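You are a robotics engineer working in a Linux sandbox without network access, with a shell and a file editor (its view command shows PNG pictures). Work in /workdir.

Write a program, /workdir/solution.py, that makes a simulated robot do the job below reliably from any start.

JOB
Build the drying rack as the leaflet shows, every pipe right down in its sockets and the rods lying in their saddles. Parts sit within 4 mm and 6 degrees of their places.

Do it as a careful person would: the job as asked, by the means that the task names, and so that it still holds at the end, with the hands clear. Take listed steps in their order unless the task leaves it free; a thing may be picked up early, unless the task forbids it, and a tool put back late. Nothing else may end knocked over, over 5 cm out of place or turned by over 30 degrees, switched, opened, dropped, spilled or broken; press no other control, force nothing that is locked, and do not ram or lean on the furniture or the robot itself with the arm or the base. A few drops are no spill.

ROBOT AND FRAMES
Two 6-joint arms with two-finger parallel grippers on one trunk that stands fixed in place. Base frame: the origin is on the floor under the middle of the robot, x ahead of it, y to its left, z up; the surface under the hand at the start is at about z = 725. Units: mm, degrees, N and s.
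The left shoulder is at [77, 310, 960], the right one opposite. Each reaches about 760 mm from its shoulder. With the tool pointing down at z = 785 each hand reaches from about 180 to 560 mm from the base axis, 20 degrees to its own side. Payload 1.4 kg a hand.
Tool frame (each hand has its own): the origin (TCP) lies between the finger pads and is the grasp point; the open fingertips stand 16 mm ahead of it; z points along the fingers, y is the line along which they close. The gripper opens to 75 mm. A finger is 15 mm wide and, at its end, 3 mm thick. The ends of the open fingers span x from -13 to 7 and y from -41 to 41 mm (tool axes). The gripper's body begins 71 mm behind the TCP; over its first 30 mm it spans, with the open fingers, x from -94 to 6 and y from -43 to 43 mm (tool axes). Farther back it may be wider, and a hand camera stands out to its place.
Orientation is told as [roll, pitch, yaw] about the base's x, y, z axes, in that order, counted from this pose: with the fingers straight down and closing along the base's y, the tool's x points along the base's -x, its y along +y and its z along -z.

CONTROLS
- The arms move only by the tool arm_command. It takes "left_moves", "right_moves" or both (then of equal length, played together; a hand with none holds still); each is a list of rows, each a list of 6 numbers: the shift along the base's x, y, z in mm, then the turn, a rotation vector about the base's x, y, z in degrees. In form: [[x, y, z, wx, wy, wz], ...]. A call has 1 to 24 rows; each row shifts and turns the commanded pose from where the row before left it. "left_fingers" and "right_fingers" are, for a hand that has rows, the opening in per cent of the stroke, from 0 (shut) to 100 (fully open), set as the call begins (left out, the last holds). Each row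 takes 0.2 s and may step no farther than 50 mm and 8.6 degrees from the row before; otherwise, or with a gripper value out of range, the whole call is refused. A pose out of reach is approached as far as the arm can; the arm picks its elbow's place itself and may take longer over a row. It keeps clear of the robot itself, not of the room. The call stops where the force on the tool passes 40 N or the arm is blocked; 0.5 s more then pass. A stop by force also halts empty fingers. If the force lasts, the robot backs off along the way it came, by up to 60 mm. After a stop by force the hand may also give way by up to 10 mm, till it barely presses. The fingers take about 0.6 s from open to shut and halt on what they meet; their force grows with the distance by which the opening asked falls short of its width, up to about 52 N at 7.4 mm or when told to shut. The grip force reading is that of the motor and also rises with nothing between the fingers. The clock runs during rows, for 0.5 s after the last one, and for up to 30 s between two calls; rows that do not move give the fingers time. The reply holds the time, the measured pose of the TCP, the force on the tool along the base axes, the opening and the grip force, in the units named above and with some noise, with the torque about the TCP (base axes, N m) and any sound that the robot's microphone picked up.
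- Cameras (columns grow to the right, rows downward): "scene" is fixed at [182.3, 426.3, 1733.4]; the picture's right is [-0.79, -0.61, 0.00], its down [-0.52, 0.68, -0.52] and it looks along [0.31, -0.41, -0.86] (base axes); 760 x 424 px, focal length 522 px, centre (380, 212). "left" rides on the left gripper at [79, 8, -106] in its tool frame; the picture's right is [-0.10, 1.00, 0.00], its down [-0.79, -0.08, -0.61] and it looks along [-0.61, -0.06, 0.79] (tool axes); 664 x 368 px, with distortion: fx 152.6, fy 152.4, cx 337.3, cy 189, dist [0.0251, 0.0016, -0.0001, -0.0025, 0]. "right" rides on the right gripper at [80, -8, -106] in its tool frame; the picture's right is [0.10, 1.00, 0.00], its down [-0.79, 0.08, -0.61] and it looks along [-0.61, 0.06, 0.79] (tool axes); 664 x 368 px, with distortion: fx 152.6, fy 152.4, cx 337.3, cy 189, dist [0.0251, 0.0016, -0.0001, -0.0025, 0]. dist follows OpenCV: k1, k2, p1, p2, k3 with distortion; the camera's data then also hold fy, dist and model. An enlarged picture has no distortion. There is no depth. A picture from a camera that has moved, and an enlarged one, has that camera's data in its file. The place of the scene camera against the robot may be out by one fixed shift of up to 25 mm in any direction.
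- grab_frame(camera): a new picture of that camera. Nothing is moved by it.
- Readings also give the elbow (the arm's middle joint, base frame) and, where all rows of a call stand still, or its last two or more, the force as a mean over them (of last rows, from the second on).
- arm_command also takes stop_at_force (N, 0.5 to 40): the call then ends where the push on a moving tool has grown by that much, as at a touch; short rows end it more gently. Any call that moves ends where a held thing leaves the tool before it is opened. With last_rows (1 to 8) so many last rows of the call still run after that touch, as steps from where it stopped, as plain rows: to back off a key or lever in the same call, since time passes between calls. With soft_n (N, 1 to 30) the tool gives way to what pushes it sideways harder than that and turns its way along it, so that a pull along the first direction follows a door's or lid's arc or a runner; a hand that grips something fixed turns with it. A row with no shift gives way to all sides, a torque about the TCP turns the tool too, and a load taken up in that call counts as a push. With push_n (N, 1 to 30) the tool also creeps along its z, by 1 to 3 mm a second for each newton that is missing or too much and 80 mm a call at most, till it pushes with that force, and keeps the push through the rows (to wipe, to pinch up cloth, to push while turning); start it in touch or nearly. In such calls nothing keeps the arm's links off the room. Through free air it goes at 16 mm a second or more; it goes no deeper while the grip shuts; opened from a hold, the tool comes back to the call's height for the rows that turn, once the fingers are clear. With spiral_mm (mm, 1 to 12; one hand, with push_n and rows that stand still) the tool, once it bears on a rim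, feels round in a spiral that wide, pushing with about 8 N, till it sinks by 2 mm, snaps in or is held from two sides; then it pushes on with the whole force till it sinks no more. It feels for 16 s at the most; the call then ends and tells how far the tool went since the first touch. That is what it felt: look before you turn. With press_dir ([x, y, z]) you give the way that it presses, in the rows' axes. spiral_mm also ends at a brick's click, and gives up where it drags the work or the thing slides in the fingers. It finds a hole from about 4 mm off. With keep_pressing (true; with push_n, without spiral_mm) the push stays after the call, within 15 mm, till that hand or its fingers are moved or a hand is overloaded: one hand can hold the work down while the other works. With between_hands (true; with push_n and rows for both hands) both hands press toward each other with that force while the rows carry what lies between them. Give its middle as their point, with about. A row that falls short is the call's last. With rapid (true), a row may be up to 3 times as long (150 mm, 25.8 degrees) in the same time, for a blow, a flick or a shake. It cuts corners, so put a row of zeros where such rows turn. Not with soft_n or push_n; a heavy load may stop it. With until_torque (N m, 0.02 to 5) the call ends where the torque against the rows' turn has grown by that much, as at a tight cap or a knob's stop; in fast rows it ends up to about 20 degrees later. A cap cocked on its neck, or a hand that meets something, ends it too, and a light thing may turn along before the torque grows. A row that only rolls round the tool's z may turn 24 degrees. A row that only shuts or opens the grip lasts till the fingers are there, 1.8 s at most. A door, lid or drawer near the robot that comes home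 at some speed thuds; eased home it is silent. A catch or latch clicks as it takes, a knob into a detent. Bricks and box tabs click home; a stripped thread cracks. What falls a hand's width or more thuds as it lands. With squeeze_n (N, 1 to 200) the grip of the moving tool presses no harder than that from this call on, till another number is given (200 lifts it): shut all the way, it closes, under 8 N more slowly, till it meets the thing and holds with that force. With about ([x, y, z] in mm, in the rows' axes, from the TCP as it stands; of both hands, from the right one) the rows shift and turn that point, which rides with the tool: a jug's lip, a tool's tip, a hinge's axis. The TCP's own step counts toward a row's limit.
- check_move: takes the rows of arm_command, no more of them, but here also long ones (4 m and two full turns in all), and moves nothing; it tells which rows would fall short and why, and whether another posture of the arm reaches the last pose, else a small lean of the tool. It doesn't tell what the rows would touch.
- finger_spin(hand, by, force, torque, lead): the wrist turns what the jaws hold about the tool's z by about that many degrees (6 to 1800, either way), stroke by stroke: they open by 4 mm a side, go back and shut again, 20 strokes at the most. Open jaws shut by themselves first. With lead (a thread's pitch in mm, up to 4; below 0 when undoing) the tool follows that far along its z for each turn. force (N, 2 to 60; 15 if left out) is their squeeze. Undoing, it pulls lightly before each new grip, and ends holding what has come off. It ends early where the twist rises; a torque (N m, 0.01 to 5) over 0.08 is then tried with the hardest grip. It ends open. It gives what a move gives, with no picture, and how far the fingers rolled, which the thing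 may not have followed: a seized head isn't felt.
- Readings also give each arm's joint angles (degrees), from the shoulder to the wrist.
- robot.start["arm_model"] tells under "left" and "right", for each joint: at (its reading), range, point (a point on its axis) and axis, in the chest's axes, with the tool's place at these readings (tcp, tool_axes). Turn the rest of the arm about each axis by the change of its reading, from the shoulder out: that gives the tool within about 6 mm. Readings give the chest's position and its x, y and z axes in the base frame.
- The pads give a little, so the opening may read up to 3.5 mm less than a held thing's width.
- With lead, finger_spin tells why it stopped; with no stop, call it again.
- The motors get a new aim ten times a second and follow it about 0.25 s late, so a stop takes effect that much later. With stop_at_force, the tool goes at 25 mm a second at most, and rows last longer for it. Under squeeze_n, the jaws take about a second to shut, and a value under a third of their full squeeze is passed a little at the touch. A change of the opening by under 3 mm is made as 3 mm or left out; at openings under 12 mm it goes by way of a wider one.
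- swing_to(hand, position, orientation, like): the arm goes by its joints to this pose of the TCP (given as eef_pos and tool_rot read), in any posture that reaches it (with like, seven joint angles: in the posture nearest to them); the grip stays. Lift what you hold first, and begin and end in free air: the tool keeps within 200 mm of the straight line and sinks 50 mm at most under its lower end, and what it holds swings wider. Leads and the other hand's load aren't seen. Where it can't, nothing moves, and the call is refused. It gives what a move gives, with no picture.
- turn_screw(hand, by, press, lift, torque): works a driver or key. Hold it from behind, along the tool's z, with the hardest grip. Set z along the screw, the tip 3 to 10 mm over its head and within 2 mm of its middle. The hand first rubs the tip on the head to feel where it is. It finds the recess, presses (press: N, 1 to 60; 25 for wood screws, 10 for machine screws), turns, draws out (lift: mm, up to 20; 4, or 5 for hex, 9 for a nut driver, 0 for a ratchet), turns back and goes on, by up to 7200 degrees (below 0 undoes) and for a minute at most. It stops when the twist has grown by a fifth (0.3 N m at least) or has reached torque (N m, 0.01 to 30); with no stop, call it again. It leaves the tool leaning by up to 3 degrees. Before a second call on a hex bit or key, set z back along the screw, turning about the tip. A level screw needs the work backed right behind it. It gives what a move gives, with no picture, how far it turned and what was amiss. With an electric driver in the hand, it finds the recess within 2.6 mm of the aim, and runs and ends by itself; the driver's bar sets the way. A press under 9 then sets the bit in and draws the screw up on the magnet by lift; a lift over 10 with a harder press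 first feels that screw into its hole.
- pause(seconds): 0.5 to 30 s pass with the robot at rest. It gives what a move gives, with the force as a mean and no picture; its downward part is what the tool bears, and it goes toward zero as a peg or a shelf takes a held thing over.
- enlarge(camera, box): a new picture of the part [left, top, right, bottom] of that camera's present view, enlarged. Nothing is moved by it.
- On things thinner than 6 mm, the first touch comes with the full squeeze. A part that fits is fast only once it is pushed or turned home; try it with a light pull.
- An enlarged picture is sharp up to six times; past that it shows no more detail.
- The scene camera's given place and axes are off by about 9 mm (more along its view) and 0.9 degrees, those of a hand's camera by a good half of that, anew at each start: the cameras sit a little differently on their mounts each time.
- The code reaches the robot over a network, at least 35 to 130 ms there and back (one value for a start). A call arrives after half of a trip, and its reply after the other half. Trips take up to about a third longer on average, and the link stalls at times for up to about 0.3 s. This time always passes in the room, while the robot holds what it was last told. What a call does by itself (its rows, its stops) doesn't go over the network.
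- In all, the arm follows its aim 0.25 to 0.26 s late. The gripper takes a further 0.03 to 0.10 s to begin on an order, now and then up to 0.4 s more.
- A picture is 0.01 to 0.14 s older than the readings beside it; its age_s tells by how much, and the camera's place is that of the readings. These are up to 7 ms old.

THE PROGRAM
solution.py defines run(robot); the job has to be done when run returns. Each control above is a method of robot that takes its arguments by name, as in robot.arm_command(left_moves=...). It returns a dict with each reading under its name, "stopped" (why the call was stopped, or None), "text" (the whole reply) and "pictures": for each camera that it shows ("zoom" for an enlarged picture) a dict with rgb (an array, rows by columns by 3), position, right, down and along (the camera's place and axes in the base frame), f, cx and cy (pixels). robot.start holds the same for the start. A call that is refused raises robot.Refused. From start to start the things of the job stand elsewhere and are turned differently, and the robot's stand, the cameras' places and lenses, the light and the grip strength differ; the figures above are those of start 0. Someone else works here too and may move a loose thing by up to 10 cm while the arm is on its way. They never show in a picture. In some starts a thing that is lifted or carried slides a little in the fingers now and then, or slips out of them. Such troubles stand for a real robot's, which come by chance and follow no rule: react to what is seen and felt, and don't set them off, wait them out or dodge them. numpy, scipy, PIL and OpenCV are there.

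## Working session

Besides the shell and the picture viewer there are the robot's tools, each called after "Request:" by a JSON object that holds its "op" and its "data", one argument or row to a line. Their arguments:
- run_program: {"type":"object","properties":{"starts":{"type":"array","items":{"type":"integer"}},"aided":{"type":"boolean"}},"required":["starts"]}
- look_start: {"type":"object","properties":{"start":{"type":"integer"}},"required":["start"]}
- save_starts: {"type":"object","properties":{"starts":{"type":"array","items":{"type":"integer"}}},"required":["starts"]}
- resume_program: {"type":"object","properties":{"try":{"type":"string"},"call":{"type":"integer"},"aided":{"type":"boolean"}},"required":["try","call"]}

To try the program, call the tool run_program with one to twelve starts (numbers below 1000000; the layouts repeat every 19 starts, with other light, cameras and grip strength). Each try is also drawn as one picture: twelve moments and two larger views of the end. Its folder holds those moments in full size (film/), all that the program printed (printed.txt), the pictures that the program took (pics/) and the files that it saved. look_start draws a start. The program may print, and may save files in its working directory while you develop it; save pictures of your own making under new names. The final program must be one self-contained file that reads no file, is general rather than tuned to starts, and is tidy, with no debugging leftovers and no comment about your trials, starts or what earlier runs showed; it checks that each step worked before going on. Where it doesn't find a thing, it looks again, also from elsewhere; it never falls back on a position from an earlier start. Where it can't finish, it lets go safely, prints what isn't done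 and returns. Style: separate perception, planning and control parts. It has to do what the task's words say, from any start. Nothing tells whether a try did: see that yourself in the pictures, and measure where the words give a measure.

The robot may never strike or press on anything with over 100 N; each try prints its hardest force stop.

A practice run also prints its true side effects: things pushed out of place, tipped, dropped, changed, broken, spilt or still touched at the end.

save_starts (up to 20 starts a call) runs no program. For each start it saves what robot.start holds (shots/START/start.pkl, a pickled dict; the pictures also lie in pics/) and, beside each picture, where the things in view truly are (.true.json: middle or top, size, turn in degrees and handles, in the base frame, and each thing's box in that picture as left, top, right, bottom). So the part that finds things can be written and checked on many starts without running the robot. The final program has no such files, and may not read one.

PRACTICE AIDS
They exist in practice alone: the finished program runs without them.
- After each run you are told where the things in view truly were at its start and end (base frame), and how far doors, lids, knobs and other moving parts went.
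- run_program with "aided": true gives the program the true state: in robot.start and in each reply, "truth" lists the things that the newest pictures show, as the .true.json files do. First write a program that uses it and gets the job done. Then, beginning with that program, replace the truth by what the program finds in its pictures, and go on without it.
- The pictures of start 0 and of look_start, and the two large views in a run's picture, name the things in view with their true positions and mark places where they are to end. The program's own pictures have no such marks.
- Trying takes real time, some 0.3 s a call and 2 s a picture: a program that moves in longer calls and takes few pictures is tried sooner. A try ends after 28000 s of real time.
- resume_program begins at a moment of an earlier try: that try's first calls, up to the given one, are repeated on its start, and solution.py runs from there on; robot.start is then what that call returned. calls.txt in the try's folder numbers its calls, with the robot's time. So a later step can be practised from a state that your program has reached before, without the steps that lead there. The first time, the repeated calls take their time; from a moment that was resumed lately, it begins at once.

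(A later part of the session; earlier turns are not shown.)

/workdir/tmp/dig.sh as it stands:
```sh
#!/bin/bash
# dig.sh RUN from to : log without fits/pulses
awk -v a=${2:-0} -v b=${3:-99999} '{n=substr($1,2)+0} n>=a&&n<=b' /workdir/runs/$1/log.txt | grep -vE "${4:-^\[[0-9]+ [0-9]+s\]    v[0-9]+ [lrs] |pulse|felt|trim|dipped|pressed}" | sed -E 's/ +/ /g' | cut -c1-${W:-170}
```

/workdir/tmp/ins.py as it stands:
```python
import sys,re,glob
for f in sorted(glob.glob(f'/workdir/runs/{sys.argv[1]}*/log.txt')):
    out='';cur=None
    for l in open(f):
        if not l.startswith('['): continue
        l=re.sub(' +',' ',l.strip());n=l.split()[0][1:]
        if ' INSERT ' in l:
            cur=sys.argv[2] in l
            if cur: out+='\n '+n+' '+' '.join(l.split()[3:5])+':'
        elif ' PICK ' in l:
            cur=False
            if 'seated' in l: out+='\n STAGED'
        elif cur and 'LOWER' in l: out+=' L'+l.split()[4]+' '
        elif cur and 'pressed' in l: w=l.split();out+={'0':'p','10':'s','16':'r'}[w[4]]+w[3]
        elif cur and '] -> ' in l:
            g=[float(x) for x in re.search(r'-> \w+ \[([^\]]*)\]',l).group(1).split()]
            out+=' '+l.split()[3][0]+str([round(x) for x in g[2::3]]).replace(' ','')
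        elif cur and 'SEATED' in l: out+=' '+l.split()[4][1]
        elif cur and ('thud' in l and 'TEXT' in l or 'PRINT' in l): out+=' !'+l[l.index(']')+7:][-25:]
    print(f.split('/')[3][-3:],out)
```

Request:
{"op": "run_program", "data": {
  "starts": [211,212,214,219,221,224,227,209,226,225,194,198]
}}

```text
start 211: the program ran to its end; ended at 1386 s after 733 calls; force stops 0; side effects: rack long rod1 is still touched; picture: runs/023_start211/film.png
truly, at the start (base frame, mm): drying rack base middle [471.0, 25.0, 745.0], turned -3.0 degrees; long pipe middle [521.0, 297.0, 794.0], turned -73.0 degrees; long pipe middle [537.0, 243.0, 794.0], turned -73.0 degrees; long pipe middle [578.0, 315.0, 794.0], turned -73.0 degrees; long pipe middle [595.0, 261.0, 794.0], turned -73.0 degrees; tee rail middle [440.0, 412.0, 750.0], turned -86.0 degrees; drying rod middle [474.0, -141.0, 748.0], turned 3.0 degrees; tee rail middle [434.0, 533.0, 750.0], turned -123.0 degrees; drying rod middle [476.0, -181.0, 748.0], turned 3.0 degrees; short pipe middle [406.0, 261.0, 779.0], turned -73.0 degrees; short pipe middle [423.0, 208.0, 779.0], turned -73.0 degrees; short pipe middle [463.0, 279.0, 779.0], turned -73.0 degrees; short pipe middle [480.0, 225.0, 779.0], turned -73.0 degrees; elbow rail middle [438.0, -325.0, 750.0], turned -93.0 degrees; drying rod middle [478.0, -221.0, 748.0], turned 3.0 degrees; elbow rail middle [528.0, -407.0, 750.0], turned -95.0 degrees
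truly, at the end (base frame, mm): drying rack base middle [471.0, 25.0, 745.0], turned -3.0 degrees; long pipe middle [596.0, 99.0, 802.0], turned -93.0 degrees; long pipe middle [587.0, -61.0, 802.0], turned -40.0 degrees; long pipe middle [356.0, 112.0, 802.0], turned -24.0 degrees; tee rail middle [352.0, 32.0, 865.0], turned 177.0 degrees; drying rod middle [478.0, 65.0, 972.0], turned -3.0 degrees; tee rail middle [591.0, 19.0, 865.0], turned 177.0 degrees; drying rod middle [474.0, -13.0, 990.0], turned -3.0 degrees; short pipe middle [347.0, -48.0, 906.0], turned 82.0 degrees; short pipe middle [587.0, -61.0, 906.0], turned -63.0 degrees; short pipe middle [596.0, 99.0, 906.0], turned -3.0 degrees; short pipe middle [356.0, 112.0, 906.0], turned -123.0 degrees; elbow rail middle [591.0, 19.0, 954.0], turned -3.0 degrees; drying rod middle [478.0, 65.0, 883.0], turned -3.0 degrees; elbow rail middle [352.0, 32.0, 954.0], turned -3.0 degrees; drying rod middle [473.0, -14.0, 883.0], turned -3.0 degrees
[490] Trouble: the elbow rail is not where it should be.
raise KeyError('cap')
                                                                                          ^^^^^^^^^^^^^^^^^^^^^
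KeyError: 'cap'

start 212: the program ran to its end; ended at 989 s after 592 calls; force stops 0; side effects: none; picture: runs/023_start212/film.png
truly, at the start (base frame, mm): drying rack base middle [391.0, -11.0, 745.0], turned -89.0 degrees; long pipe middle [417.0, 242.0, 794.0], turned -93.0 degrees; long pipe middle [414.0, 186.0, 794.0], turned -93.0 degrees; long pipe middle [477.0, 239.0, 794.0], turned -93.0 degrees; long pipe middle [474.0, 183.0, 794.0], turned -93.0 degrees; tee rail middle [418.0, 325.0, 750.0], turned -96.0 degrees; drying rod middle [415.0, -200.0, 748.0], turned 0.0 degrees; tee rail middle [472.0, 435.0, 750.0], turned -89.0 degrees; drying rod middle [415.0, -240.0, 748.0], turned 0.0 degrees; short pipe middle [297.0, 249.0, 779.0], turned -93.0 degrees; short pipe middle [294.0, 193.0, 779.0], turned -93.0 degrees; short pipe middle [357.0, 246.0, 779.0], turned -93.0 degrees; short pipe middle [354.0, 190.0, 779.0], turned -93.0 degrees; elbow rail middle [398.0, -391.0, 750.0], turned -89.0 degrees; drying rod middle [415.0, -280.0, 748.0], turned 0.0 degrees; elbow rail middle [380.0, -488.0, 750.0], turned -64.0 degrees
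truly, at the end (base frame, mm): drying rack base middle [391.0, -11.0, 745.0], turned -89.0 degrees; long pipe middle [473.0, -130.0, 803.0], turned -59.0 degrees; long pipe middle [309.0, 108.0, 802.0], turned -180.0 degrees; long pipe middle [469.0, 110.0, 802.0], turned -120.0 degrees; long pipe middle [313.0, -132.0, 803.0], turned 31.0 degrees; tee rail middle [389.0, 109.0, 865.0], turned -90.0 degrees; drying rod middle [350.0, -10.0, 972.0], turned 91.0 degrees; tee rail middle [393.0, -131.0, 865.0], turned -89.0 degrees; drying rod middle [431.0, -11.0, 972.0], turned 92.0 degrees; short pipe middle [314.0, -132.0, 906.0], turned -61.0 degrees; short pipe middle [309.0, 109.0, 906.0], turned -179.0 degrees; short pipe middle [468.0, 110.0, 906.0], turned 1.0 degrees; short pipe middle [474.0, -130.0, 906.0], turned -51.0 degrees; elbow rail middle [388.0, 109.0, 954.0], turned -90.0 degrees; drying rod middle [431.0, -11.0, 883.0], turned 91.0 degrees; elbow rail middle [394.0, -131.0, 954.0], turned -89.0 degrees
[592] The rack is built.

start 214: the program ran to its end; ended at 1098 s after 641 calls; force stops 0; side effects: none; picture: runs/023_start214/film.png
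truly, at the start (base frame, mm): drying rack base middle [449.0, 39.0, 745.0], turned -95.0 degrees; long pipe middle [451.0, 294.0, 794.0], turned -90.0 degrees; long pipe middle [451.0, 238.0, 794.0], turned -90.0 degrees; long pipe middle [511.0, 294.0, 794.0], turned -90.0 degrees; long pipe middle [511.0, 238.0, 794.0], turned -90.0 degrees; tee rail middle [426.0, 374.0, 750.0], turned 103.0 degrees; drying rod middle [481.0, -158.0, 748.0], turned 0.0 degrees; tee rail middle [515.0, 515.0, 750.0], turned 57.0 degrees; drying rod middle [481.0, -198.0, 748.0], turned 0.0 degrees; short pipe middle [331.0, 293.0, 779.0], turned -90.0 degrees; short pipe middle [331.0, 237.0, 779.0], turned -90.0 degrees; short pipe middle [391.0, 293.0, 779.0], turned -90.0 degrees; short pipe middle [391.0, 237.0, 779.0], turned -90.0 degrees; elbow rail middle [454.0, -355.0, 750.0], turned -90.0 degrees; drying rod middle [482.0, -238.0, 748.0], turned 0.0 degrees; elbow rail middle [454.0, -466.0, 750.0], turned -136.0 degrees
truly, at the end (base frame, mm): drying rack base middle [449.0, 39.0, 745.0], turned -95.0 degrees; long pipe middle [379.0, 165.0, 802.0], turned 160.0 degrees; long pipe middle [359.0, -74.0, 802.0], turned -60.0 degrees; long pipe middle [538.0, 152.0, 802.0], turned 95.0 degrees; long pipe middle [519.0, -87.0, 802.0], turned 154.0 degrees; tee rail middle [459.0, 159.0, 865.0], turned 85.0 degrees; drying rod middle [410.0, 44.0, 972.0], turned 85.0 degrees; tee rail middle [439.0, -81.0, 865.0], turned 85.0 degrees; drying rod middle [489.0, 35.0, 972.0], turned 85.0 degrees; short pipe middle [379.0, 166.0, 906.0], turned 153.0 degrees; short pipe middle [359.0, -74.0, 906.0], turned 125.0 degrees; short pipe middle [519.0, -87.0, 906.0],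 turned -65.0 degrees; short pipe middle [539.0, 152.0, 906.0], turned -6.0 degrees; elbow rail middle [459.0, 159.0, 954.0], turned -95.0 degrees; drying rod middle [409.0, 43.0, 883.0], turned 85.0 degrees; elbow rail middle [439.0, -81.0, 954.0], turned -95.0 degrees
[641] The rack is built.

start 219: the program ran to its end; ended at 1145 s after 716 calls; force stops 0; side effects: none; picture: runs/023_start219/film.png
truly, at the start (base frame, mm): drying rack base middle [475.0, 21.0, 745.0], turned -9.0 degrees; long pipe middle [465.0, 275.0, 794.0], turned -87.0 degrees; long pipe middle [468.0, 219.0, 794.0], turned -87.0 degrees; long pipe middle [525.0, 278.0, 794.0], turned -87.0 degrees; long pipe middle [528.0, 222.0, 794.0], turned -87.0 degrees; tee rail middle [403.0, 498.0, 750.0], turned 85.0 degrees; drying rod middle [401.0, -212.0, 748.0], turned -8.0 degrees; tee rail middle [542.0, 357.0, 750.0], turned -94.0 degrees; drying rod middle [396.0, -251.0, 748.0], turned -8.0 degrees; short pipe middle [345.0, 270.0, 779.0], turned -87.0 degrees; short pipe middle [348.0, 214.0, 779.0], turned -87.0 degrees; short pipe middle [405.0, 273.0, 779.0], turned -87.0 degrees; short pipe middle [408.0, 217.0, 779.0], turned -87.0 degrees; elbow rail middle [384.0, -490.0, 750.0], turned -88.0 degrees; drying rod middle [391.0, -291.0, 748.0], turned -8.0 degrees; elbow rail middle [461.0, -418.0, 750.0], turned -95.0 degrees
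truly, at the end (base frame, mm): drying rack base middle [475.0, 21.0, 745.0], turned -9.0 degrees; long pipe middle [606.0, 81.0, 803.0], turned -69.0 degrees; long pipe middle [581.0, -77.0, 803.0], turned -159.0 degrees; long pipe middle [368.0, 118.0, 802.0], turned -138.0 degrees; long pipe middle [344.0, -40.0, 802.0], turned -179.0 degrees; tee rail middle [356.0, 39.0, 865.0], turned -9.0 degrees; drying rod middle [482.0, 60.0, 883.0], turned -9.0 degrees; tee rail middle [593.0, 2.0, 865.0], turned 171.0 degrees; drying rod middle [470.0, -19.0, 883.0], turned -9.0 degrees; short pipe middle [368.0, 119.0, 907.0], turned 161.0 degrees; short pipe middle [344.0, -39.0, 907.0], turned -9.0 degrees; short pipe middle [606.0, 82.0, 907.0], turned -35.0 degrees; short pipe middle [581.0, -76.0, 907.0], turned -129.0 degrees; elbow rail middle [356.0, 40.0, 954.0], turned -9.0 degrees; drying rod middle [479.0, 61.0, 972.0], turned -9.0 degrees; elbow rail middle [594.0, 3.0, 954.0], turned -9.0 degrees
[716] The rack is built.

start 221: the program ran to its end; ended at 1156 s after 647 calls; force stops 0; side effects: none; picture: runs/023_start221/film.png
truly, at the start (base frame, mm): drying rack base middle [523.0, -102.0, 745.0], turned -100.0 degrees; long pipe middle [590.0, 168.0, 794.0], turned -91.0 degrees; long pipe middle [588.0, 112.0, 794.0], turned -91.0 degrees; long pipe middle [649.0, 167.0, 794.0], turned -91.0 degrees; long pipe middle [648.0, 111.0, 794.0], turned -91.0 degrees; tee rail middle [674.0, 224.0, 750.0], turned 90.0 degrees; drying rod middle [558.0, -305.0, 748.0], turned -2.0 degrees; tee rail middle [558.0, 387.0, 750.0], turned -16.0 degrees; drying rod middle [556.0, -345.0, 748.0], turned -2.0 degrees; short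 pipe middle [470.0, 171.0, 779.0], turned -91.0 degrees; short pipe middle [468.0, 115.0, 779.0], turned -91.0 degrees; short pipe middle [530.0, 169.0, 779.0], turned -91.0 degrees; short pipe middle [528.0, 113.0, 779.0], turned -91.0 degrees; elbow rail middle [564.0, -482.0, 750.0], turned -92.0 degrees; drying rod middle [555.0, -385.0, 748.0], turned -2.0 degrees; elbow rail middle [534.0, -621.0, 750.0], turned -63.0 degrees
truly, at the end (base frame, mm): drying rack base middle [523.0, -102.0, 745.0], turned -100.0 degrees; long pipe middle [623.0, 3.0, 803.0], turned -100.0 degrees; long pipe middle [581.0, -234.0, 803.0], turned -160.0 degrees; long pipe middle [424.0, -207.0, 803.0], turned -140.0 degrees; long pipe middle [465.0, 30.0, 803.0], turned 179.0 degrees; tee rail middle [544.0, 17.0, 865.0], turned 80.0 degrees; drying rod middle [484.0, -97.0, 972.0], turned 80.0 degrees; tee rail middle [502.0, -220.0, 865.0], turned -100.0 degrees; drying rod middle [483.0, -96.0, 883.0], turned 80.0 degrees; short pipe middle [423.0, -206.0, 907.0], turned 170.0 degrees; short pipe middle [582.0, -234.0, 907.0], turned -69.0 degrees; short pipe middle [466.0, 31.0, 907.0], turned 170.0 degrees; short pipe middle [624.0, 3.0, 907.0], turned -129.0 degrees; elbow rail middle [545.0, 17.0, 954.0], turned -100.0 degrees; drying rod middle [562.0, -109.0, 972.0], turned 80.0 degrees; elbow rail middle [502.0, -220.0, 954.0], turned -100.0 degrees
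[647] The rack is built.

start 224: the program ran to its end; ended at 1195 s after 748 calls; force stops 0; side effects: rack short rod1 is still touched; picture: runs/023_start224/film.png
truly, at the start (base frame, mm): drying rack base middle [351.0, 105.0, 745.0], turned -9.0 degrees; long pipe middle [402.0, 360.0, 794.0], turned -85.0 degrees; long pipe middle [406.0, 305.0, 794.0], turned -85.0 degrees; long pipe middle [462.0, 365.0, 794.0], turned -85.0 degrees; long pipe middle [466.0, 309.0, 794.0], turned -85.0 degrees; tee rail middle [366.0, 426.0, 750.0], turned -89.0 degrees; drying rod middle [314.0, -98.0, 748.0], turned 2.0 degrees; tee rail middle [413.0, 573.0, 750.0], turned 180.0 degrees; drying rod middle [316.0, -138.0, 748.0], turned 2.0 degrees; short pipe middle [282.0, 351.0, 779.0], turned -85.0 degrees; short pipe middle [287.0, 295.0, 779.0], turned -85.0 degrees; short pipe middle [342.0, 356.0, 779.0], turned -85.0 degrees; short pipe middle [347.0, 300.0, 779.0], turned -85.0 degrees; elbow rail middle [328.0, -277.0, 750.0], turned -88.0 degrees; drying rod middle [317.0, -178.0, 748.0], turned 2.0 degrees; elbow rail middle [390.0, -368.0, 750.0], turned 109.0 degrees
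truly, at the end (base frame, mm): drying rack base middle [351.0, 105.0, 745.0], turned -9.0 degrees; long pipe middle [220.0, 45.0, 802.0], turned 161.0 degrees; long pipe middle [482.0, 166.0, 802.0], turned -138.0 degrees; long pipe middle [457.0, 8.0, 802.0], turned -19.0 degrees; long pipe middle [245.0, 203.0, 802.0], turned -20.0 degrees; tee rail middle [233.0, 124.0, 865.0], turned 171.0 degrees; drying rod middle [358.0, 144.0, 883.0], turned -9.0 degrees; tee rail middle [470.0, 87.0, 865.0], turned -9.0 degrees; drying rod middle [346.0, 66.0, 883.0], turned -9.0 degrees; short pipe middle [220.0, 46.0, 906.0], turned -99.0 degrees; short pipe middle [245.0, 204.0, 906.0], turned -149.0 degrees; short pipe middle [482.0, 167.0, 906.0], turned -42.0 degrees; short pipe middle [458.0, 8.0, 906.0], turned 51.0 degrees; elbow rail middle [232.0, 125.0, 954.0], turned -9.0 degrees; drying rod middle [357.0, 146.0, 972.0], turned -9.0 degrees; elbow rail middle [470.0, 88.0, 954.0], turned 171.0 degrees
raise KeyError('cap')
                                                                                          ^^^^^^^^^^^^^^^^^^^^^
KeyError: 'cap'

start 227: the program ran to its end; ended at 935 s after 573 calls; force stops 0; side effects: none; picture: runs/023_start227/film.png
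truly, at the start (base frame, mm): drying rack base middle [420.0, 4.0, 745.0], turned 83.0 degrees; long pipe middle [454.0, 277.0, 794.0], turned -83.0 degrees; long pipe middle [460.0, 221.0, 794.0], turned -83.0 degrees; long pipe middle [513.0, 284.0, 794.0], turned -83.0 degrees; long pipe middle [520.0, 228.0, 794.0], turned -83.0 degrees; tee rail middle [386.0, 370.0, 750.0], turned -89.0 degrees; drying rod middle [462.0, -217.0, 748.0], turned -5.0 degrees; tee rail middle [430.0, 498.0, 750.0], turned 83.0 degrees; drying rod middle [459.0, -257.0, 748.0], turned -5.0 degrees; short pipe middle [334.0, 263.0, 779.0], turned -83.0 degrees; short pipe middle [341.0, 207.0, 779.0], turned -83.0 degrees; short pipe middle [394.0, 270.0, 779.0], turned -83.0 degrees; short pipe middle [401.0, 214.0, 779.0], turned -83.0 degrees; elbow rail middle [363.0, -415.0, 750.0], turned 93.0 degrees; drying rod middle [455.0, -297.0, 748.0], turned -5.0 degrees; elbow rail middle [491.0, -546.0, 750.0], turned -89.0 degrees
truly, at the end (base frame, mm): drying rack base middle [420.0, 4.0, 745.0], turned 83.0 degrees; long pipe middle [486.0, -125.0, 803.0], turned -86.0 degrees; long pipe middle [354.0, 133.0, 803.0], turned 153.0 degrees; long pipe middle [513.0, 114.0, 803.0], turned 64.0 degrees; tee rail middle [434.0, 124.0, 865.0], turned -97.0 degrees; drying rod middle [380.0, 11.0, 972.0], turned 83.0 degrees; tee rail middle [406.0, -115.0, 865.0], turned 83.0 degrees; drying rod middle [459.0, -3.0, 972.0], turned 84.0 degrees; short pipe middle [327.0, -106.0, 907.0], turned -87.0 degrees; short pipe middle [354.0, 133.0, 907.0], turned -57.0 degrees; short pipe middle [486.0, -125.0, 907.0], turned -48.0 degrees; short pipe middle [513.0, 115.0, 907.0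], turned 13.0 degrees; elbow rail middle [433.0, 124.0, 954.0], turned 83.0 degrees; drying rod middle [380.0, 6.0, 883.0], turned 83.0 degrees; elbow rail middle [406.0, -116.0, 954.0], turned -97.0 degrees; drying rod middle [460.0, -3.0, 883.0], turned 83.0 degrees
[573] The rack is built.

start 209: the program ran to its end; ended at 1608 s after 680 calls; force stops 0; side effects: none; picture: runs/023_start209/film.png
truly, at the start (base frame, mm): drying rack base middle [531.0, -54.0, 745.0], turned -154.0 degrees; long pipe middle [588.0, 212.0, 794.0], turned -92.0 degrees; long pipe middle [587.0, 156.0, 794.0], turned -92.0 degrees; long pipe middle [648.0, 210.0, 794.0], turned -92.0 degrees; long pipe middle [647.0, 154.0, 794.0], turned -92.0 degrees; tee rail middle [524.0, 314.0, 750.0], turned 100.0 degrees; drying rod middle [494.0, -259.0, 748.0], turned 1.0 degrees; tee rail middle [539.0, 436.0, 750.0], turned 57.0 degrees; drying rod middle [495.0, -299.0, 748.0], turned 1.0 degrees; short pipe middle [469.0, 215.0, 779.0], turned -92.0 degrees; short pipe middle [467.0, 159.0, 779.0], turned -92.0 degrees; short pipe middle [528.0, 214.0, 779.0], turned -92.0 degrees; short pipe middle [527.0, 158.0, 779.0], turned -92.0 degrees; elbow rail middle [441.0, -449.0, 750.0], turned -88.0 degrees; drying rod middle [496.0, -339.0, 748.0], turned 1.0 degrees; elbow rail middle [551.0, -555.0, 750.0], turned 113.0 degrees
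truly, at the end (base frame, mm): drying rack base middle [531.0, -54.0, 745.0], turned -154.0 degrees; long pipe middle [604.0, 70.0, 802.0], turned -93.0 degrees; long pipe middle [674.0, -73.0, 802.0], turned -146.0 degrees; long pipe middle [388.0, -35.0, 803.0], turned 167.0 degrees; tee rail middle [639.0, -2.0, 865.0], turned 26.0 degrees; drying rod middle [551.0, -90.0, 883.0], turned 26.0 degrees; tee rail middle [423.0, -107.0, 865.0], turned 26.0 degrees; drying rod middle [495.0, -299.0, 748.0], turned 1.0 degrees; short pipe middle [603.0, 70.0, 906.0], turned -152.0 degrees; short pipe middle [674.0, -74.0, 906.0], turned -145.0 degrees; short pipe middle [388.0, -36.0, 907.0], turned -98.0 degrees; short pipe middle [459.0, -179.0, 907.0], turned -176.0 degrees; elbow rail middle [405.0, -502.0, 750.0], turned -89.0 degrees; drying rod middle [496.0, -339.0, 748.0], turned 1.0 degrees; elbow rail middle [551.0, -555.0, 750.0], turned 113.0 degrees; drying rod middle [511.0, -20.0, 883.0], turned 26.0 degrees
[531] Trouble: the elbow rail is not where it should be.
[640] Trouble: no elbow rail can be found and reached.
raise KeyError('cap')
                                                                                          ^^^^^^^^^^^^^^^^^^^^^
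KeyError: 'cap'

start 226: the program ran to its end; ended at 1545 s after 608 calls; force stops 0; side effects: rack long post3 is still touched; picture: runs/023_start226/film.png
truly, at the start (base frame, mm): drying rack base middle [556.0, 81.0, 745.0], turned -17.0 degrees; long pipe middle [565.0, 333.0, 794.0], turned -90.0 degrees; long pipe middle [565.0, 277.0, 794.0], turned -90.0 degrees; long pipe middle [625.0, 333.0, 794.0], turned -90.0 degrees; long pipe middle [625.0, 277.0, 794.0], turned -90.0 degrees; tee rail middle [589.0, 418.0, 750.0], turned -92.0 degrees; drying rod middle [527.0, -136.0, 748.0], turned 8.0 degrees; tee rail middle [525.0, 521.0, 750.0], turned 62.0 degrees; drying rod middle [532.0, -175.0, 748.0], turned 8.0 degrees; short pipe middle [445.0, 333.0, 779.0], turned -90.0 degrees; short pipe middle [445.0, 277.0, 779.0], turned -90.0 degrees; short pipe middle [505.0, 333.0, 779.0], turned -90.0 degrees; short pipe middle [505.0, 277.0, 779.0], turned -90.0 degrees; elbow rail middle [677.0, -368.0, 750.0], turned 89.0 degrees; drying rod middle [537.0, -215.0, 748.0], turned 8.0 degrees; elbow rail middle [479.0, -398.0, 750.0], turned 8.0 degrees
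truly, at the end (base frame, mm): drying rack base middle [556.0, 81.0, 745.0], turned -17.0 degrees; long pipe middle [647.0, -30.0, 802.0], turned -75.0 degrees; long pipe middle [419.0, 43.0, 803.0], turned 75.0 degrees; long pipe middle [694.0, 123.0, 802.0], turned -76.0 degrees; tee rail middle [589.0, 418.0, 750.0], turned -92.0 degrees; drying rod middle [527.0, -136.0, 748.0], turned 8.0 degrees; tee rail middle [439.0, 126.0, 852.0], turned -14.0 degrees; drying rod middle [532.0, -175.0, 748.0], turned 8.0 degrees; short pipe middle [445.0, 333.0, 779.0], turned -90.0 degrees; short pipe middle [445.0, 277.0, 779.0], turned -90.0 degrees; short pipe middle [505.0, 333.0, 779.0], turned -90.0 degrees; short pipe middle [505.0, 277.0, 779.0], turned -90.0 degrees; elbow rail middle [677.0, -368.0, 750.0], turned 89.0 degrees; drying rod middle [537.0, -215.0, 748.0], turned 8.0 degrees; elbow rail middle [479.0, -398.0, 750.0], turned 8.0 degrees; drying rod middle [543.0, -254.0, 748.0], turned 8.0 degrees
[237] Trouble: a joint could not be seen.
[250] Trouble: the long pipe does not sit right.
[322] Trouble: no long pipe can be found and reached.
raise KeyError('cap')
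                                                                                          ^^^^^^^^^^^^^^^^^^^^^
KeyError: 'cap'

start 225: the program ran to its end; ended at 1401 s after 807 calls; force stops 0; side effects: rack short rail0 is still touched; picture: runs/023_start225/film.png
truly, at the start (base frame, mm): drying rack base middle [562.0, 66.0, 745.0], turned -89.0 degrees; long pipe middle [618.0, 333.0, 794.0], turned -97.0 degrees; long pipe middle [612.0, 278.0, 794.0], turned -97.0 degrees; long pipe middle [678.0, 326.0, 794.0], turned -97.0 degrees; long pipe middle [671.0, 270.0, 794.0], turned -97.0 degrees; tee rail middle [354.0, 164.0, 750.0], turned -15.0 degrees; drying rod middle [446.0, -125.0, 735.0], turned 1.0 degrees; tee rail middle [474.0, 463.0, 750.0], turned -83.0 degrees; drying rod middle [510.0, -190.0, 748.0], turned 1.0 degrees; short pipe middle [499.0, 348.0, 779.0], turned -97.0 degrees; short pipe middle [492.0, 292.0, 779.0], turned -97.0 degrees; short pipe middle [559.0, 340.0, 779.0], turned -97.0 degrees; short pipe middle [552.0, 285.0, 779.0], turned -97.0 degrees; elbow rail middle [497.0, -323.0, 750.0], turned -87.0 degrees; drying rod middle [510.0, -230.0, 748.0], turned 1.0 degrees; elbow rail middle [574.0, -461.0, 750.0], turned 43.0 degrees
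truly, at the end (base frame, mm): drying rack base middle [562.0, 66.0, 745.0], turned -89.0 degrees; long pipe middle [644.0, -52.0, 802.0], turned -113.0 degrees; long pipe middle [639.0, 188.0, 802.0], turned -149.0 degrees; long pipe middle [484.0, -55.0, 802.0], turned 172.0 degrees; long pipe middle [479.0, 185.0, 802.0], turned -90.0 degrees; tee rail middle [564.0, -54.0, 865.0], turned -89.0 degrees; drying rod middle [446.0, -105.0, 736.0], turned 1.0 degrees; tee rail middle [559.0, 186.0, 865.0], turned -89.0 degrees; drying rod middle [522.0, 65.0, 883.0], turned 91.0 degrees; short pipe middle [644.0, -52.0, 906.0], turned -109.0 degrees; short pipe middle [639.0, 188.0, 906.0], turned -154.0 degrees; short pipe middle [479.0, 186.0, 907.0], turned 61.0 degrees; short pipe middle [484.0, -56.0, 906.0], turned -156.0 degrees; elbow rail middle [494.0, -323.0, 783.0], turned -87.0 degrees; drying rod middle [602.0, 67.0, 883.0], turned 91.0 degrees; elbow rail middle [559.0, 186.0, 954.0], turned 91.0 degrees
[165] Trouble: the long pipe is not where it should be.
[219] Trouble: the tee rail is not where it should be.
[272] Trouble: a pose was out of reach.
raise KeyError('cap')
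                                                                                          ^^^^^^^^^^^^^^^^^^^^^
KeyError: 'cap'

start 194: the program ran to its end; ended at 1163 s after 690 calls; force stops 0; side effects: none; picture: runs/023_start194/film.png
truly, at the start (base frame, mm): drying rack base middle [494.0, 93.0, 745.0], turned -95.0 degrees; long pipe middle [551.0, 383.0, 794.0], turned -99.0 degrees; long pipe middle [543.0, 328.0, 794.0], turned -99.0 degrees; long pipe middle [611.0, 374.0, 794.0], turned -99.0 degrees; long pipe middle [602.0, 319.0, 794.0], turned -99.0 degrees; tee rail middle [698.0, 392.0, 750.0], turned 0.0 degrees; drying rod middle [515.0, -100.0, 748.0], turned 0.0 degrees; tee rail middle [576.0, 558.0, 750.0], turned -117.0 degrees; drying rod middle [515.0, -140.0, 748.0], turned 0.0 degrees; short pipe middle [433.0, 402.0, 779.0], turned -99.0 degrees; short pipe middle [424.0, 347.0, 779.0], turned -99.0 degrees; short pipe middle [492.0, 393.0, 779.0], turned -99.0 degrees; short pipe middle [483.0, 337.0, 779.0], turned -99.0 degrees; elbow rail middle [516.0, -293.0, 750.0], turned -90.0 degrees; drying rod middle [515.0, -180.0, 748.0], turned 0.0 degrees; elbow rail middle [632.0, -397.0, 750.0], turned -92.0 degrees
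truly, at the end (base frame, mm): drying rack base middle [494.0, 93.0, 745.0], turned -95.0 degrees; long pipe middle [584.0, 206.0, 803.0], turned -95.0 degrees; long pipe middle [405.0, -21.0, 803.0], turned 25.0 degrees; long pipe middle [564.0, -34.0, 803.0], turned -95.0 degrees; long pipe middle [424.0, 219.0, 803.0], turned 166.0 degrees; tee rail middle [504.0, 213.0, 865.0], turned -95.0 degrees; drying rod middle [454.0, 96.0, 972.0], turned 85.0 degrees; tee rail middle [485.0, -28.0, 865.0], turned -95.0 degrees; drying rod middle [455.0, 95.0, 883.0], turned 85.0 degrees; short pipe middle [424.0, 219.0, 907.0], turned 96.0 degrees; short pipe middle [564.0, -35.0, 907.0], turned 154.0 degrees; short pipe middle [405.0, -21.0, 907.0], turned -73.0 degrees; short pipe middle [584.0, 207.0, 907.0], turned -94.0 degrees; elbow rail middle [504.0, 213.0, 954.0], turned -95.0 degrees; drying rod middle [535.0, 91.0, 972.0], turned 85.0 degrees; elbow rail middle [484.0, -29.0, 954.0], turned -95.0 degrees
[164] Trouble: the tee rail is not where it should be.
[598] Trouble: stopped in row 9 (right hand): the held thing left the tool; the commanded pose is now the measured one.
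[690] The rack is built.

start 198: the program ran to its end; ended at 1502 s after 887 calls; force stops 0; side effects: rack short rail1 is still touched; picture: runs/023_start198/film.png
truly, at the start (base frame, mm): drying rack base middle [450.0, 103.0, 745.0], turned -88.0 degrees; long pipe middle [475.0, 363.0, 794.0], turned -87.0 degrees; long pipe middle [477.0, 307.0, 794.0], turned -87.0 degrees; long pipe middle [535.0, 366.0, 794.0], turned -87.0 degrees; long pipe middle [537.0, 310.0, 794.0], turned -87.0 degrees; tee rail middle [629.0, 189.0, 750.0], turned -9.0 degrees; drying rod middle [530.0, -87.0, 748.0], turned 3.0 degrees; tee rail middle [416.0, 475.0, 750.0], turned 104.0 degrees; drying rod middle [532.0, -127.0, 748.0], turned 3.0 degrees; short pipe middle [355.0, 358.0, 779.0], turned -87.0 degrees; short pipe middle [357.0, 302.0, 779.0], turned -87.0 degrees; short pipe middle [415.0, 361.0, 779.0], turned -87.0 degrees; short pipe middle [417.0, 305.0, 779.0], turned -87.0 degrees; elbow rail middle [566.0, -311.0, 750.0], turned 107.0 degrees; drying rod middle [535.0, -167.0, 748.0], turned 3.0 degrees; elbow rail middle [348.0, -335.0, 750.0], turned -32.0 degrees
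truly, at the end (base frame, mm): drying rack base middle [450.0, 103.0, 745.0], turned -88.0 degrees; long pipe middle [534.0, -15.0, 802.0], turned -89.0 degrees; long pipe middle [367.0, 221.0, 802.0], turned 82.0 degrees; long pipe middle [527.0, 226.0, 802.0], turned 42.0 degrees; tee rail middle [454.0, -17.0, 865.0], turned -89.0 degrees; drying rod middle [530.0, -87.0, 748.0], turned 3.0 degrees; tee rail middle [447.0, 223.0, 865.0], turned 92.0 degrees; drying rod middle [533.0, -127.0, 748.0], turned 3.0 degrees; short pipe middle [374.0, -18.0, 906.0], turned -49.0 degrees; short pipe middle [367.0, 221.0, 907.0], turned -8.0 degrees; short pipe middle [527.0, 225.0, 907.0], turned 62.0 degrees; short pipe middle [534.0, -15.0, 906.0], turned -50.0 degrees; elbow rail middle [446.0, 223.0, 954.0], turned 91.0 degrees; drying rod middle [411.0, 104.0, 883.0], turned 92.0 degrees; elbow rail middle [454.0, -18.0, 981.0], turned -89.0 degrees; drying rod middle [491.0, 103.0, 883.0], turned 92.0 degrees
[234] Trouble: stopped in row 5 (left hand): the held thing left the tool; the commanded pose is now the measured one.
[686] Trouble: a pose was out of reach.
raise KeyError('cap')
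                                                                                          ^^^^^^^^^^^^^^^^^^^^^
KeyError: 'cap'
```

```bash
cd /workdir; grep -a "END cpu" runs/023_start*/log.txt | cut -c15-17,26- | tr '\n' ';'; echo; for d in runs/023_start*; do echo == $d $(grep -a "PRINT" $d/log.txt | cut -c1-70 | sed 's/PRINT Trouble://' | head -12); done; python3 tmp/ins.py 023 " " | cut -c1-200 | grep -v "L[0-9]* \(p3\)\?p6 T\[-[12][0-9]\(,-[12][0-9]\)\?\] T$" | grep -v STAGED
```

```text
194:[690 1164s] END cpu 134 MB 313 real 2783;198:[887 1502s] END cpu 157 MB 301 real 3300;209:[680 1608s] END cpu 515 MB 331 real 3302;211:[733 1386s] END cpu 328 MB 334 real 3301;212:[592 989s] END cpu 108 MB 295 real 2306;214:[641 1098s] END cpu 132 MB 298 real 2567;219:[716 1145s] END cpu 101 MB 296 real 2774;221:[647 1156s] END cpu 148 MB 295 real 2582;224:[748 1194s] END cpu 130 MB 295 real 3323;225:[807 1401s] END cpu 169 MB 306 real 3300;226:[608 1545s] END cpu 459 MB 331 real 3305;227:[573 935s] END cpu 97 MB 298 real 2240;
== runs/023_start194 [164 303s] the tee rail is not where it should be. [598 991s] stopped in row 9 (right hand): the held thin [690 1164s] PRINT The rack is built.
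== runs/023_start198 [234 424s] stopped in row 5 (left hand): the held thing [686 1173s] a pose was out of reach.
== runs/023_start209 [531 1023s] the elbow rail is not where it should be. [640 1449s] no elbow rail can be found and reached.
== runs/023_start211 [490 814s] the elbow rail is not where it should be.
== runs/023_start212 [592 989s] PRINT The rack is built.
== runs/023_start214 [641 1098s] PRINT The rack is built.
== runs/023_start219 [716 1145s] PRINT The rack is built.
== runs/023_start221 [647 1156s] PRINT The rack is built.
== runs/023_start224
== runs/023_start225 [165 302s] the long pipe is not where it should be. [219 399s] the tee rail is not where it should be. [272 501s] a pose was out of reach. [380 684s] the rod is not where it should be. [409 749s] stopped in row 8 (right hand): the held thin
== runs/023_start226 [237 404s] a joint could not be seen. [250 435s] the long pipe does not sit right. [322 653s] no long pipe can be found and reached. [381 827s] no long pipe can be found and reached. [468 1068s] no long pipe can be found and reached. [528 1244s] no clear way. [536 1283s] no clear way. [545 1308s] no clear way. [552 1334s] no clear way. [559 1360s] no clear way. [566 1385s] no clear way. [573 1412s] no clear way.
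== runs/023_start227 [573 935s] PRINT The rack is built.
194 
 412 left short: L11 p6s6s7r7s9s11 T[-14] T
 597 right rod: !heard: thud ! is now the measured one. N
 663 right rod: L37 p6 T[-11,-12] T N ! The rack is built.
198 
 233 left tee: ! is now the measured one. N
 379 left tee: L71 p3s5r5p6 T[-20,-20] T
 524 left short: ! a pose was out of reach. N
 874 right elbow:
209 
 113 right long: L60 p3s5p6 T[-19] T
 503 left short: L11 p3p6s6s7r7s9s11 T[-12] T
211 
 273 right rod: L16 p3p6s6s7 F[-13,3] L18 p6s6 T[-9,-10] T
 326 right short: L41 p3p6s6s7r7s9 T[-14] T
 670 right rod:
212 
 564 right rod: L11 p6 T[-11,-10] T N ! The rack is built.
214 
 251 right rod: L29 p3s5p6 T[-10,-14] T
 297 right rod: L15 p3p6 T[-9,-12] T
 332 left short: L43 p6s6s7r7s9s11 T[-14] F N F T
 618 right rod: L25 p3p6 T[-10,-14] T N ! The rack is built.
219 
 41 left long: L51 p3s5p6 T[-19] T
 688 right rod: L23 p6 T[-15,-12] T N ! The rack is built.
221 
 623 right rod: L24 p6 T[-10,-11] T N ! The rack is built.
224 
 455 right elbow: L36 p3s5p6 T[-18,-20] T
 607 right rod: L21 p3p6s6s7 F[-8,-9] L21 p3p6s6s7 F[-7,-8] L21 p3s5 F[-1,-4] L21 p3s5r5s6 F[-3,-4] L22 p3s5p6s6s7 F[-6,-7] L21 p3s5r5
225 
 191 left long: L42 p3s5p6 T[-19] T
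 244 right tee: ! a pose was out of reach. T
 408 right rod: !heard: thud ! is now the measured one. N
 773 left elbow: L51 p3s5p6 T[-17,-18] T
 807 right elbow:
226 
 207 left tee: L46 p3s5p6s6 ! joint could not be seen. T F F F F ! pipe does not sit right. T !can be found and reached. T !can be found and reached. T !can be found and reached. T
227 
 39 left long: L40 p3s5p6 T[-19] T
 543 right rod: L21 p3p6 T[-14,-12] T N T ! The rack is built.
```

```bash
cd /workdir; X='pulse|felt|trim|dipped| base |SEATED| v[0-9]+ [lrs] f[0-9]+ (long|short|tee|rod|block|fing)'; W=135 tmp/dig.sh 023_start209 522 580 "$X" | cut -c1-135 | head -50; echo; W=140 tmp/dig.sh 023_start226 196 240 'pulse|felt|dipped| base ' | grep -v "?" | head -70
```

```text
[522 1001s] -> True [ 0.6 -0.4 -12.4] [1.1, -1.6, 3.4]
[525 1005s] PICK right elbow rail#20 [ 443.9 -451. 747.5] lean 11 grip [-3. -0. 8.] 
[531 1023s] v141 r f262 elbow rail#20 s0.04 w0.03 n211 sh1.00 z0.6 d[-0.4 -0.7 0.2 -0. -0. 0. ]
[531 1023s] v141 r f262 elbow rail#20? s0.15 w0.05 n114 sh0.59 z3.6 d[ 10.5 -29.5 1.7 0. -0.1 -3.7]
[531 1023s] FORGET elbow rail#20 [ 443.9 -451. 747.5]
[531 1023s] PRINT Trouble: the elbow rail is not where it should be.
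[531 1023s] RECOVER Lost('the elbow rail is not where it should be') File "solution.py", line 2200, in fetch self.worker.pick(self.arms
[533 1027s] SEARCH elbow rail [ 443.9 -451. 725. ]
[535 1029s] CONFIRM? elbow rail#20 [ 406.6 -503.7 751.2] [1. 0. 0.]
[537 1038s] v143 r f298 elbow rail#20 s0.54 w0.51 n111 sh1.00 z0.5 d[-0.1 -2.8 -1.6 0.2 0. 0.4]
[537 1038s] v143 NEW elbow rail#20 s0.54 w0.51 [ 406.6 -506.4 749.6]
[539 1042s] v144 r f314 elbow rail#20 s0.48 w0.39 n147 sh1.00 z1.2 d[-2.8 0.2 0.1 0. 0.4 -0.1]
[541 1044s] v145 r f316 elbow rail#20 s0.48 w0.37 n150 sh1.00 z0.8 d[-1.5 -0.5 1. -0.2 0.3 -0. ]
[541 1044s] FORGET elbow rail#20 [ 406.8 -506. 749.6]
[541 1044s] CONFIRMED False [ 406.8 -506. 749.6] [1. 0. 0.] [-0. 0. 1.]
[541 1044s] CONFIRM? elbow rail#20 [ 552.1 -556.8 750.7] [-0.9 -0.4 -0. ]
[541 1044s] FORGET elbow rail#20 [ 552.1 -556.8 750.7]
[541 1044s] CONFIRMED False [ 552.1 -556.8 750.7] [-0.9 -0.4 -0. ] [ 0. -0. 1.]
[542 1044s] CONFIRM? elbow rail#20 [ 384.4 -485.8 964.7] [ 0.2 -1. -0.2]
[544 1056s] v147 r f303 elbow rail#20 s0.27 w0.16 n129 sh1.00 z1.7 d[-7.2 -1.6 1. 1.6 -0.4 1.8]
[546 1061s] v148 r f291 elbow rail#20 s0.11 w0.07 n95 sh1.00 z0.8 d[ 1.2 -0.3 2.4 -2. -0.7 1.5]
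[546 1061s] FORGET elbow rail#20 [ 384.4 -485.8 964.7]
[546 1061s] CONFIRMED False [ 384.4 -485.8 964.7] [ 0.2 -1. -0.2] [-0.1 -0.2 1. ]
[562 1147s] CONFIRM? elbow rail#20 [ 399.9 -476.6 757.4] [ 1. -0.1 0. ]
[564 1158s] v157 r f303 elbow rail#20 s0.40 w0.32 n121 sh1.00 z2.9 d[ 4.7 -25.6 -5.8 0.4 2.2 5.2]
[566 1162s] v158 r f286 elbow rail#20 s0.66 w0.60 n106 sh1.00 z3.1 d[ 6.2 -27.8 -8. 0.4 0.3 6.5]
[566 1162s] v158 NEW elbow rail#20 s0.66 w0.60 [ 406.1 -504.5 749.4]
[568 1168s] v159 r f316 elbow rail#20 s0.44 w0.31 n146 sh1.00 z1.0 d[-1.3 -0.2 1.1 -0. 0.6 0. ]
[568 1168s] FORGET elbow rail#20 [ 405.4 -503.5 748.6]
[568 1168s] CONFIRMED False [ 405.4 -503.5 748.6] [1. 0. 0.] [-0. 0. 1.]
[575 1194s] CONFIRM? elbow rail#20 [279.4 396.9 748.5] [-0. 1. -0.]
[577 1202s] v163 l f267 elbow rail#20 s0.22 w0.09 n123 sh1.00 z1.0 d[-3.2 -3.9 12.8 0. -0.3 0.8]
[579 1206s] v164 l f307 elbow rail#20 s0.20 w0.08 n186 sh1.00 z2.7 d[ 5. -1.2 18.5 -0. 4.1 -1.1]
[579 1206s] FORGET elbow rail#20 [279.4 396.9 748.5]
[579 1206s] CONFIRMED False [279.4 396.9 748.5] [-0. 1. -0.] [1. 0. 0.2]
[579 1206s] CONFIRM? elbow rail#20 [271.7 82.9 736.5] [-0. -1. 0.]

[198 348s] v57 l f226 tee rail#21 s0.66 w0.65 n217 sh0.88 z1.9 d[ 0.8 -2.6 -0.1 -0.3 -0.1 0. ]
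[200 349s] v58 l f226 tee rail#21 s0.60 w0.56 n249 sh0.95 z2.4 d[ 1.1 1.3 0. -0.1 -0.1 0.1]
[201 351s] trim 1.0 -> 1.0 in 0
[202 353s] EASEUP 35
[207 360s] v59 l f241 tee rail#21 s0.67 w0.65 n212 sh0.73 z1.0 d[ 0.2 0.3 -0.2 0. 0.8 0.3]
[207 360s] picked w 19.9 [-3.2 0. 0.6]
[207 360s] INSERT left tee rail [-120. 0. 137.] [672.7 46. 862. ]
[211 367s] v60 l f218 long pipe#12 s0.80 w0.80 n34 sh0.35 z0.6 d[ 0. -0.4 -0.1 0. -0.2 -0. ]
[211 367s] v60 l f218 long pipe#10 s0.83 w0.83 n22 sh0.32 z0.7 d[ 0.6 -0.1 -0.1 -0. -0.1 0. ]
[211 367s] v60 l f218 tee rail#21 s0.63 w0.59 n190 sh0.74 z0.2 d[-0. 0.1 0.1 -0. 0. 0. ]
[213 369s] v61 l f218 long pipe#12 s0.82 w0.82 n49 sh0.45 z2.3 d[ 0.6 0.9 0.3 -0.2 -0. 0. ]
[213 369s] v61 l f218 long pipe#10 s0.79 w0.79 n23 sh0.33 z0.9 d[ 0.7 -0.2 -0.1 -0. -0. 0. ]
[213 369s] v61 l f218 tee rail#21 s0.62 w0.57 n191 sh0.73 z0.3 d[ 0. -0. -0. -0. -0. 0.]
[220 380s] trim 2.7 -> 8.1 in 7
[221 380s] v62 l f216 long pipe#12 s0.43 w0.43 n29 sh0.24 z0.9 d[-0.3 -0.3 -0.1 0.1 -0.1 0. ]
[221 380s] v62 l f216 long pipe#10 s0.69 w0.69 n12 sh0.17 z0.6 d[-0.5 0.1 0.1 0. 0. -0. ]
[221 380s] v62 l f216 tee rail#21 s0.63 w0.63 n190 sh0.74 z0.6 d[-0. 0. 0. -0.1 0.1 -0. ]
[229 391s] trim 4.5 -> 2.9 in 7
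[229 391s] LOWER lean 46 [2.2 0.2 5.3 2.2 0.6 7.3] [-3.2 0. 0.6]
[231 394s] pressed 3 0 [675.8 50.1 881.5] [-0.4, 0.7, 2.8]
[232 397s] pressed 5 10 [676.3 48. 873.3] [-1.0, 0.0, 4.1]
[234 400s] pressed 6 0 [675.8 46.4 872.7] [-2.5, 0.3, 5.3]
[235 403s] pressed 6 10 [676.3 45. 872.4] [-0.2, -0.3, 6.9]
[237 404s] v63 l f215 long pipe#12 s0.44 w0.14 n83 sh0.67 z2.6 d[ 0.6 0.7 3.3 -2. -0.4 -0.8]
[237 404s] v63 l f215 long pipe#10 s0.17 w0.17 n17 sh0.24 z0.9 d[ 0.7 -0.1 -0.1 -0.1 -0.2 0. ]
[237 404s] v63 l f215 tee rail#21 s0.12 w0.05 n177 sh0.69 z0.3 d[-0. 0. 0. -0. 0. 0.]
[237 404s] PRINT Trouble: a joint could not be seen.
[237 404s] RECOVER Failed('a joint could not be seen') File "solution.py", line 2110, in insert if miss < 4 and self.lower(arm, joint, rate)
```

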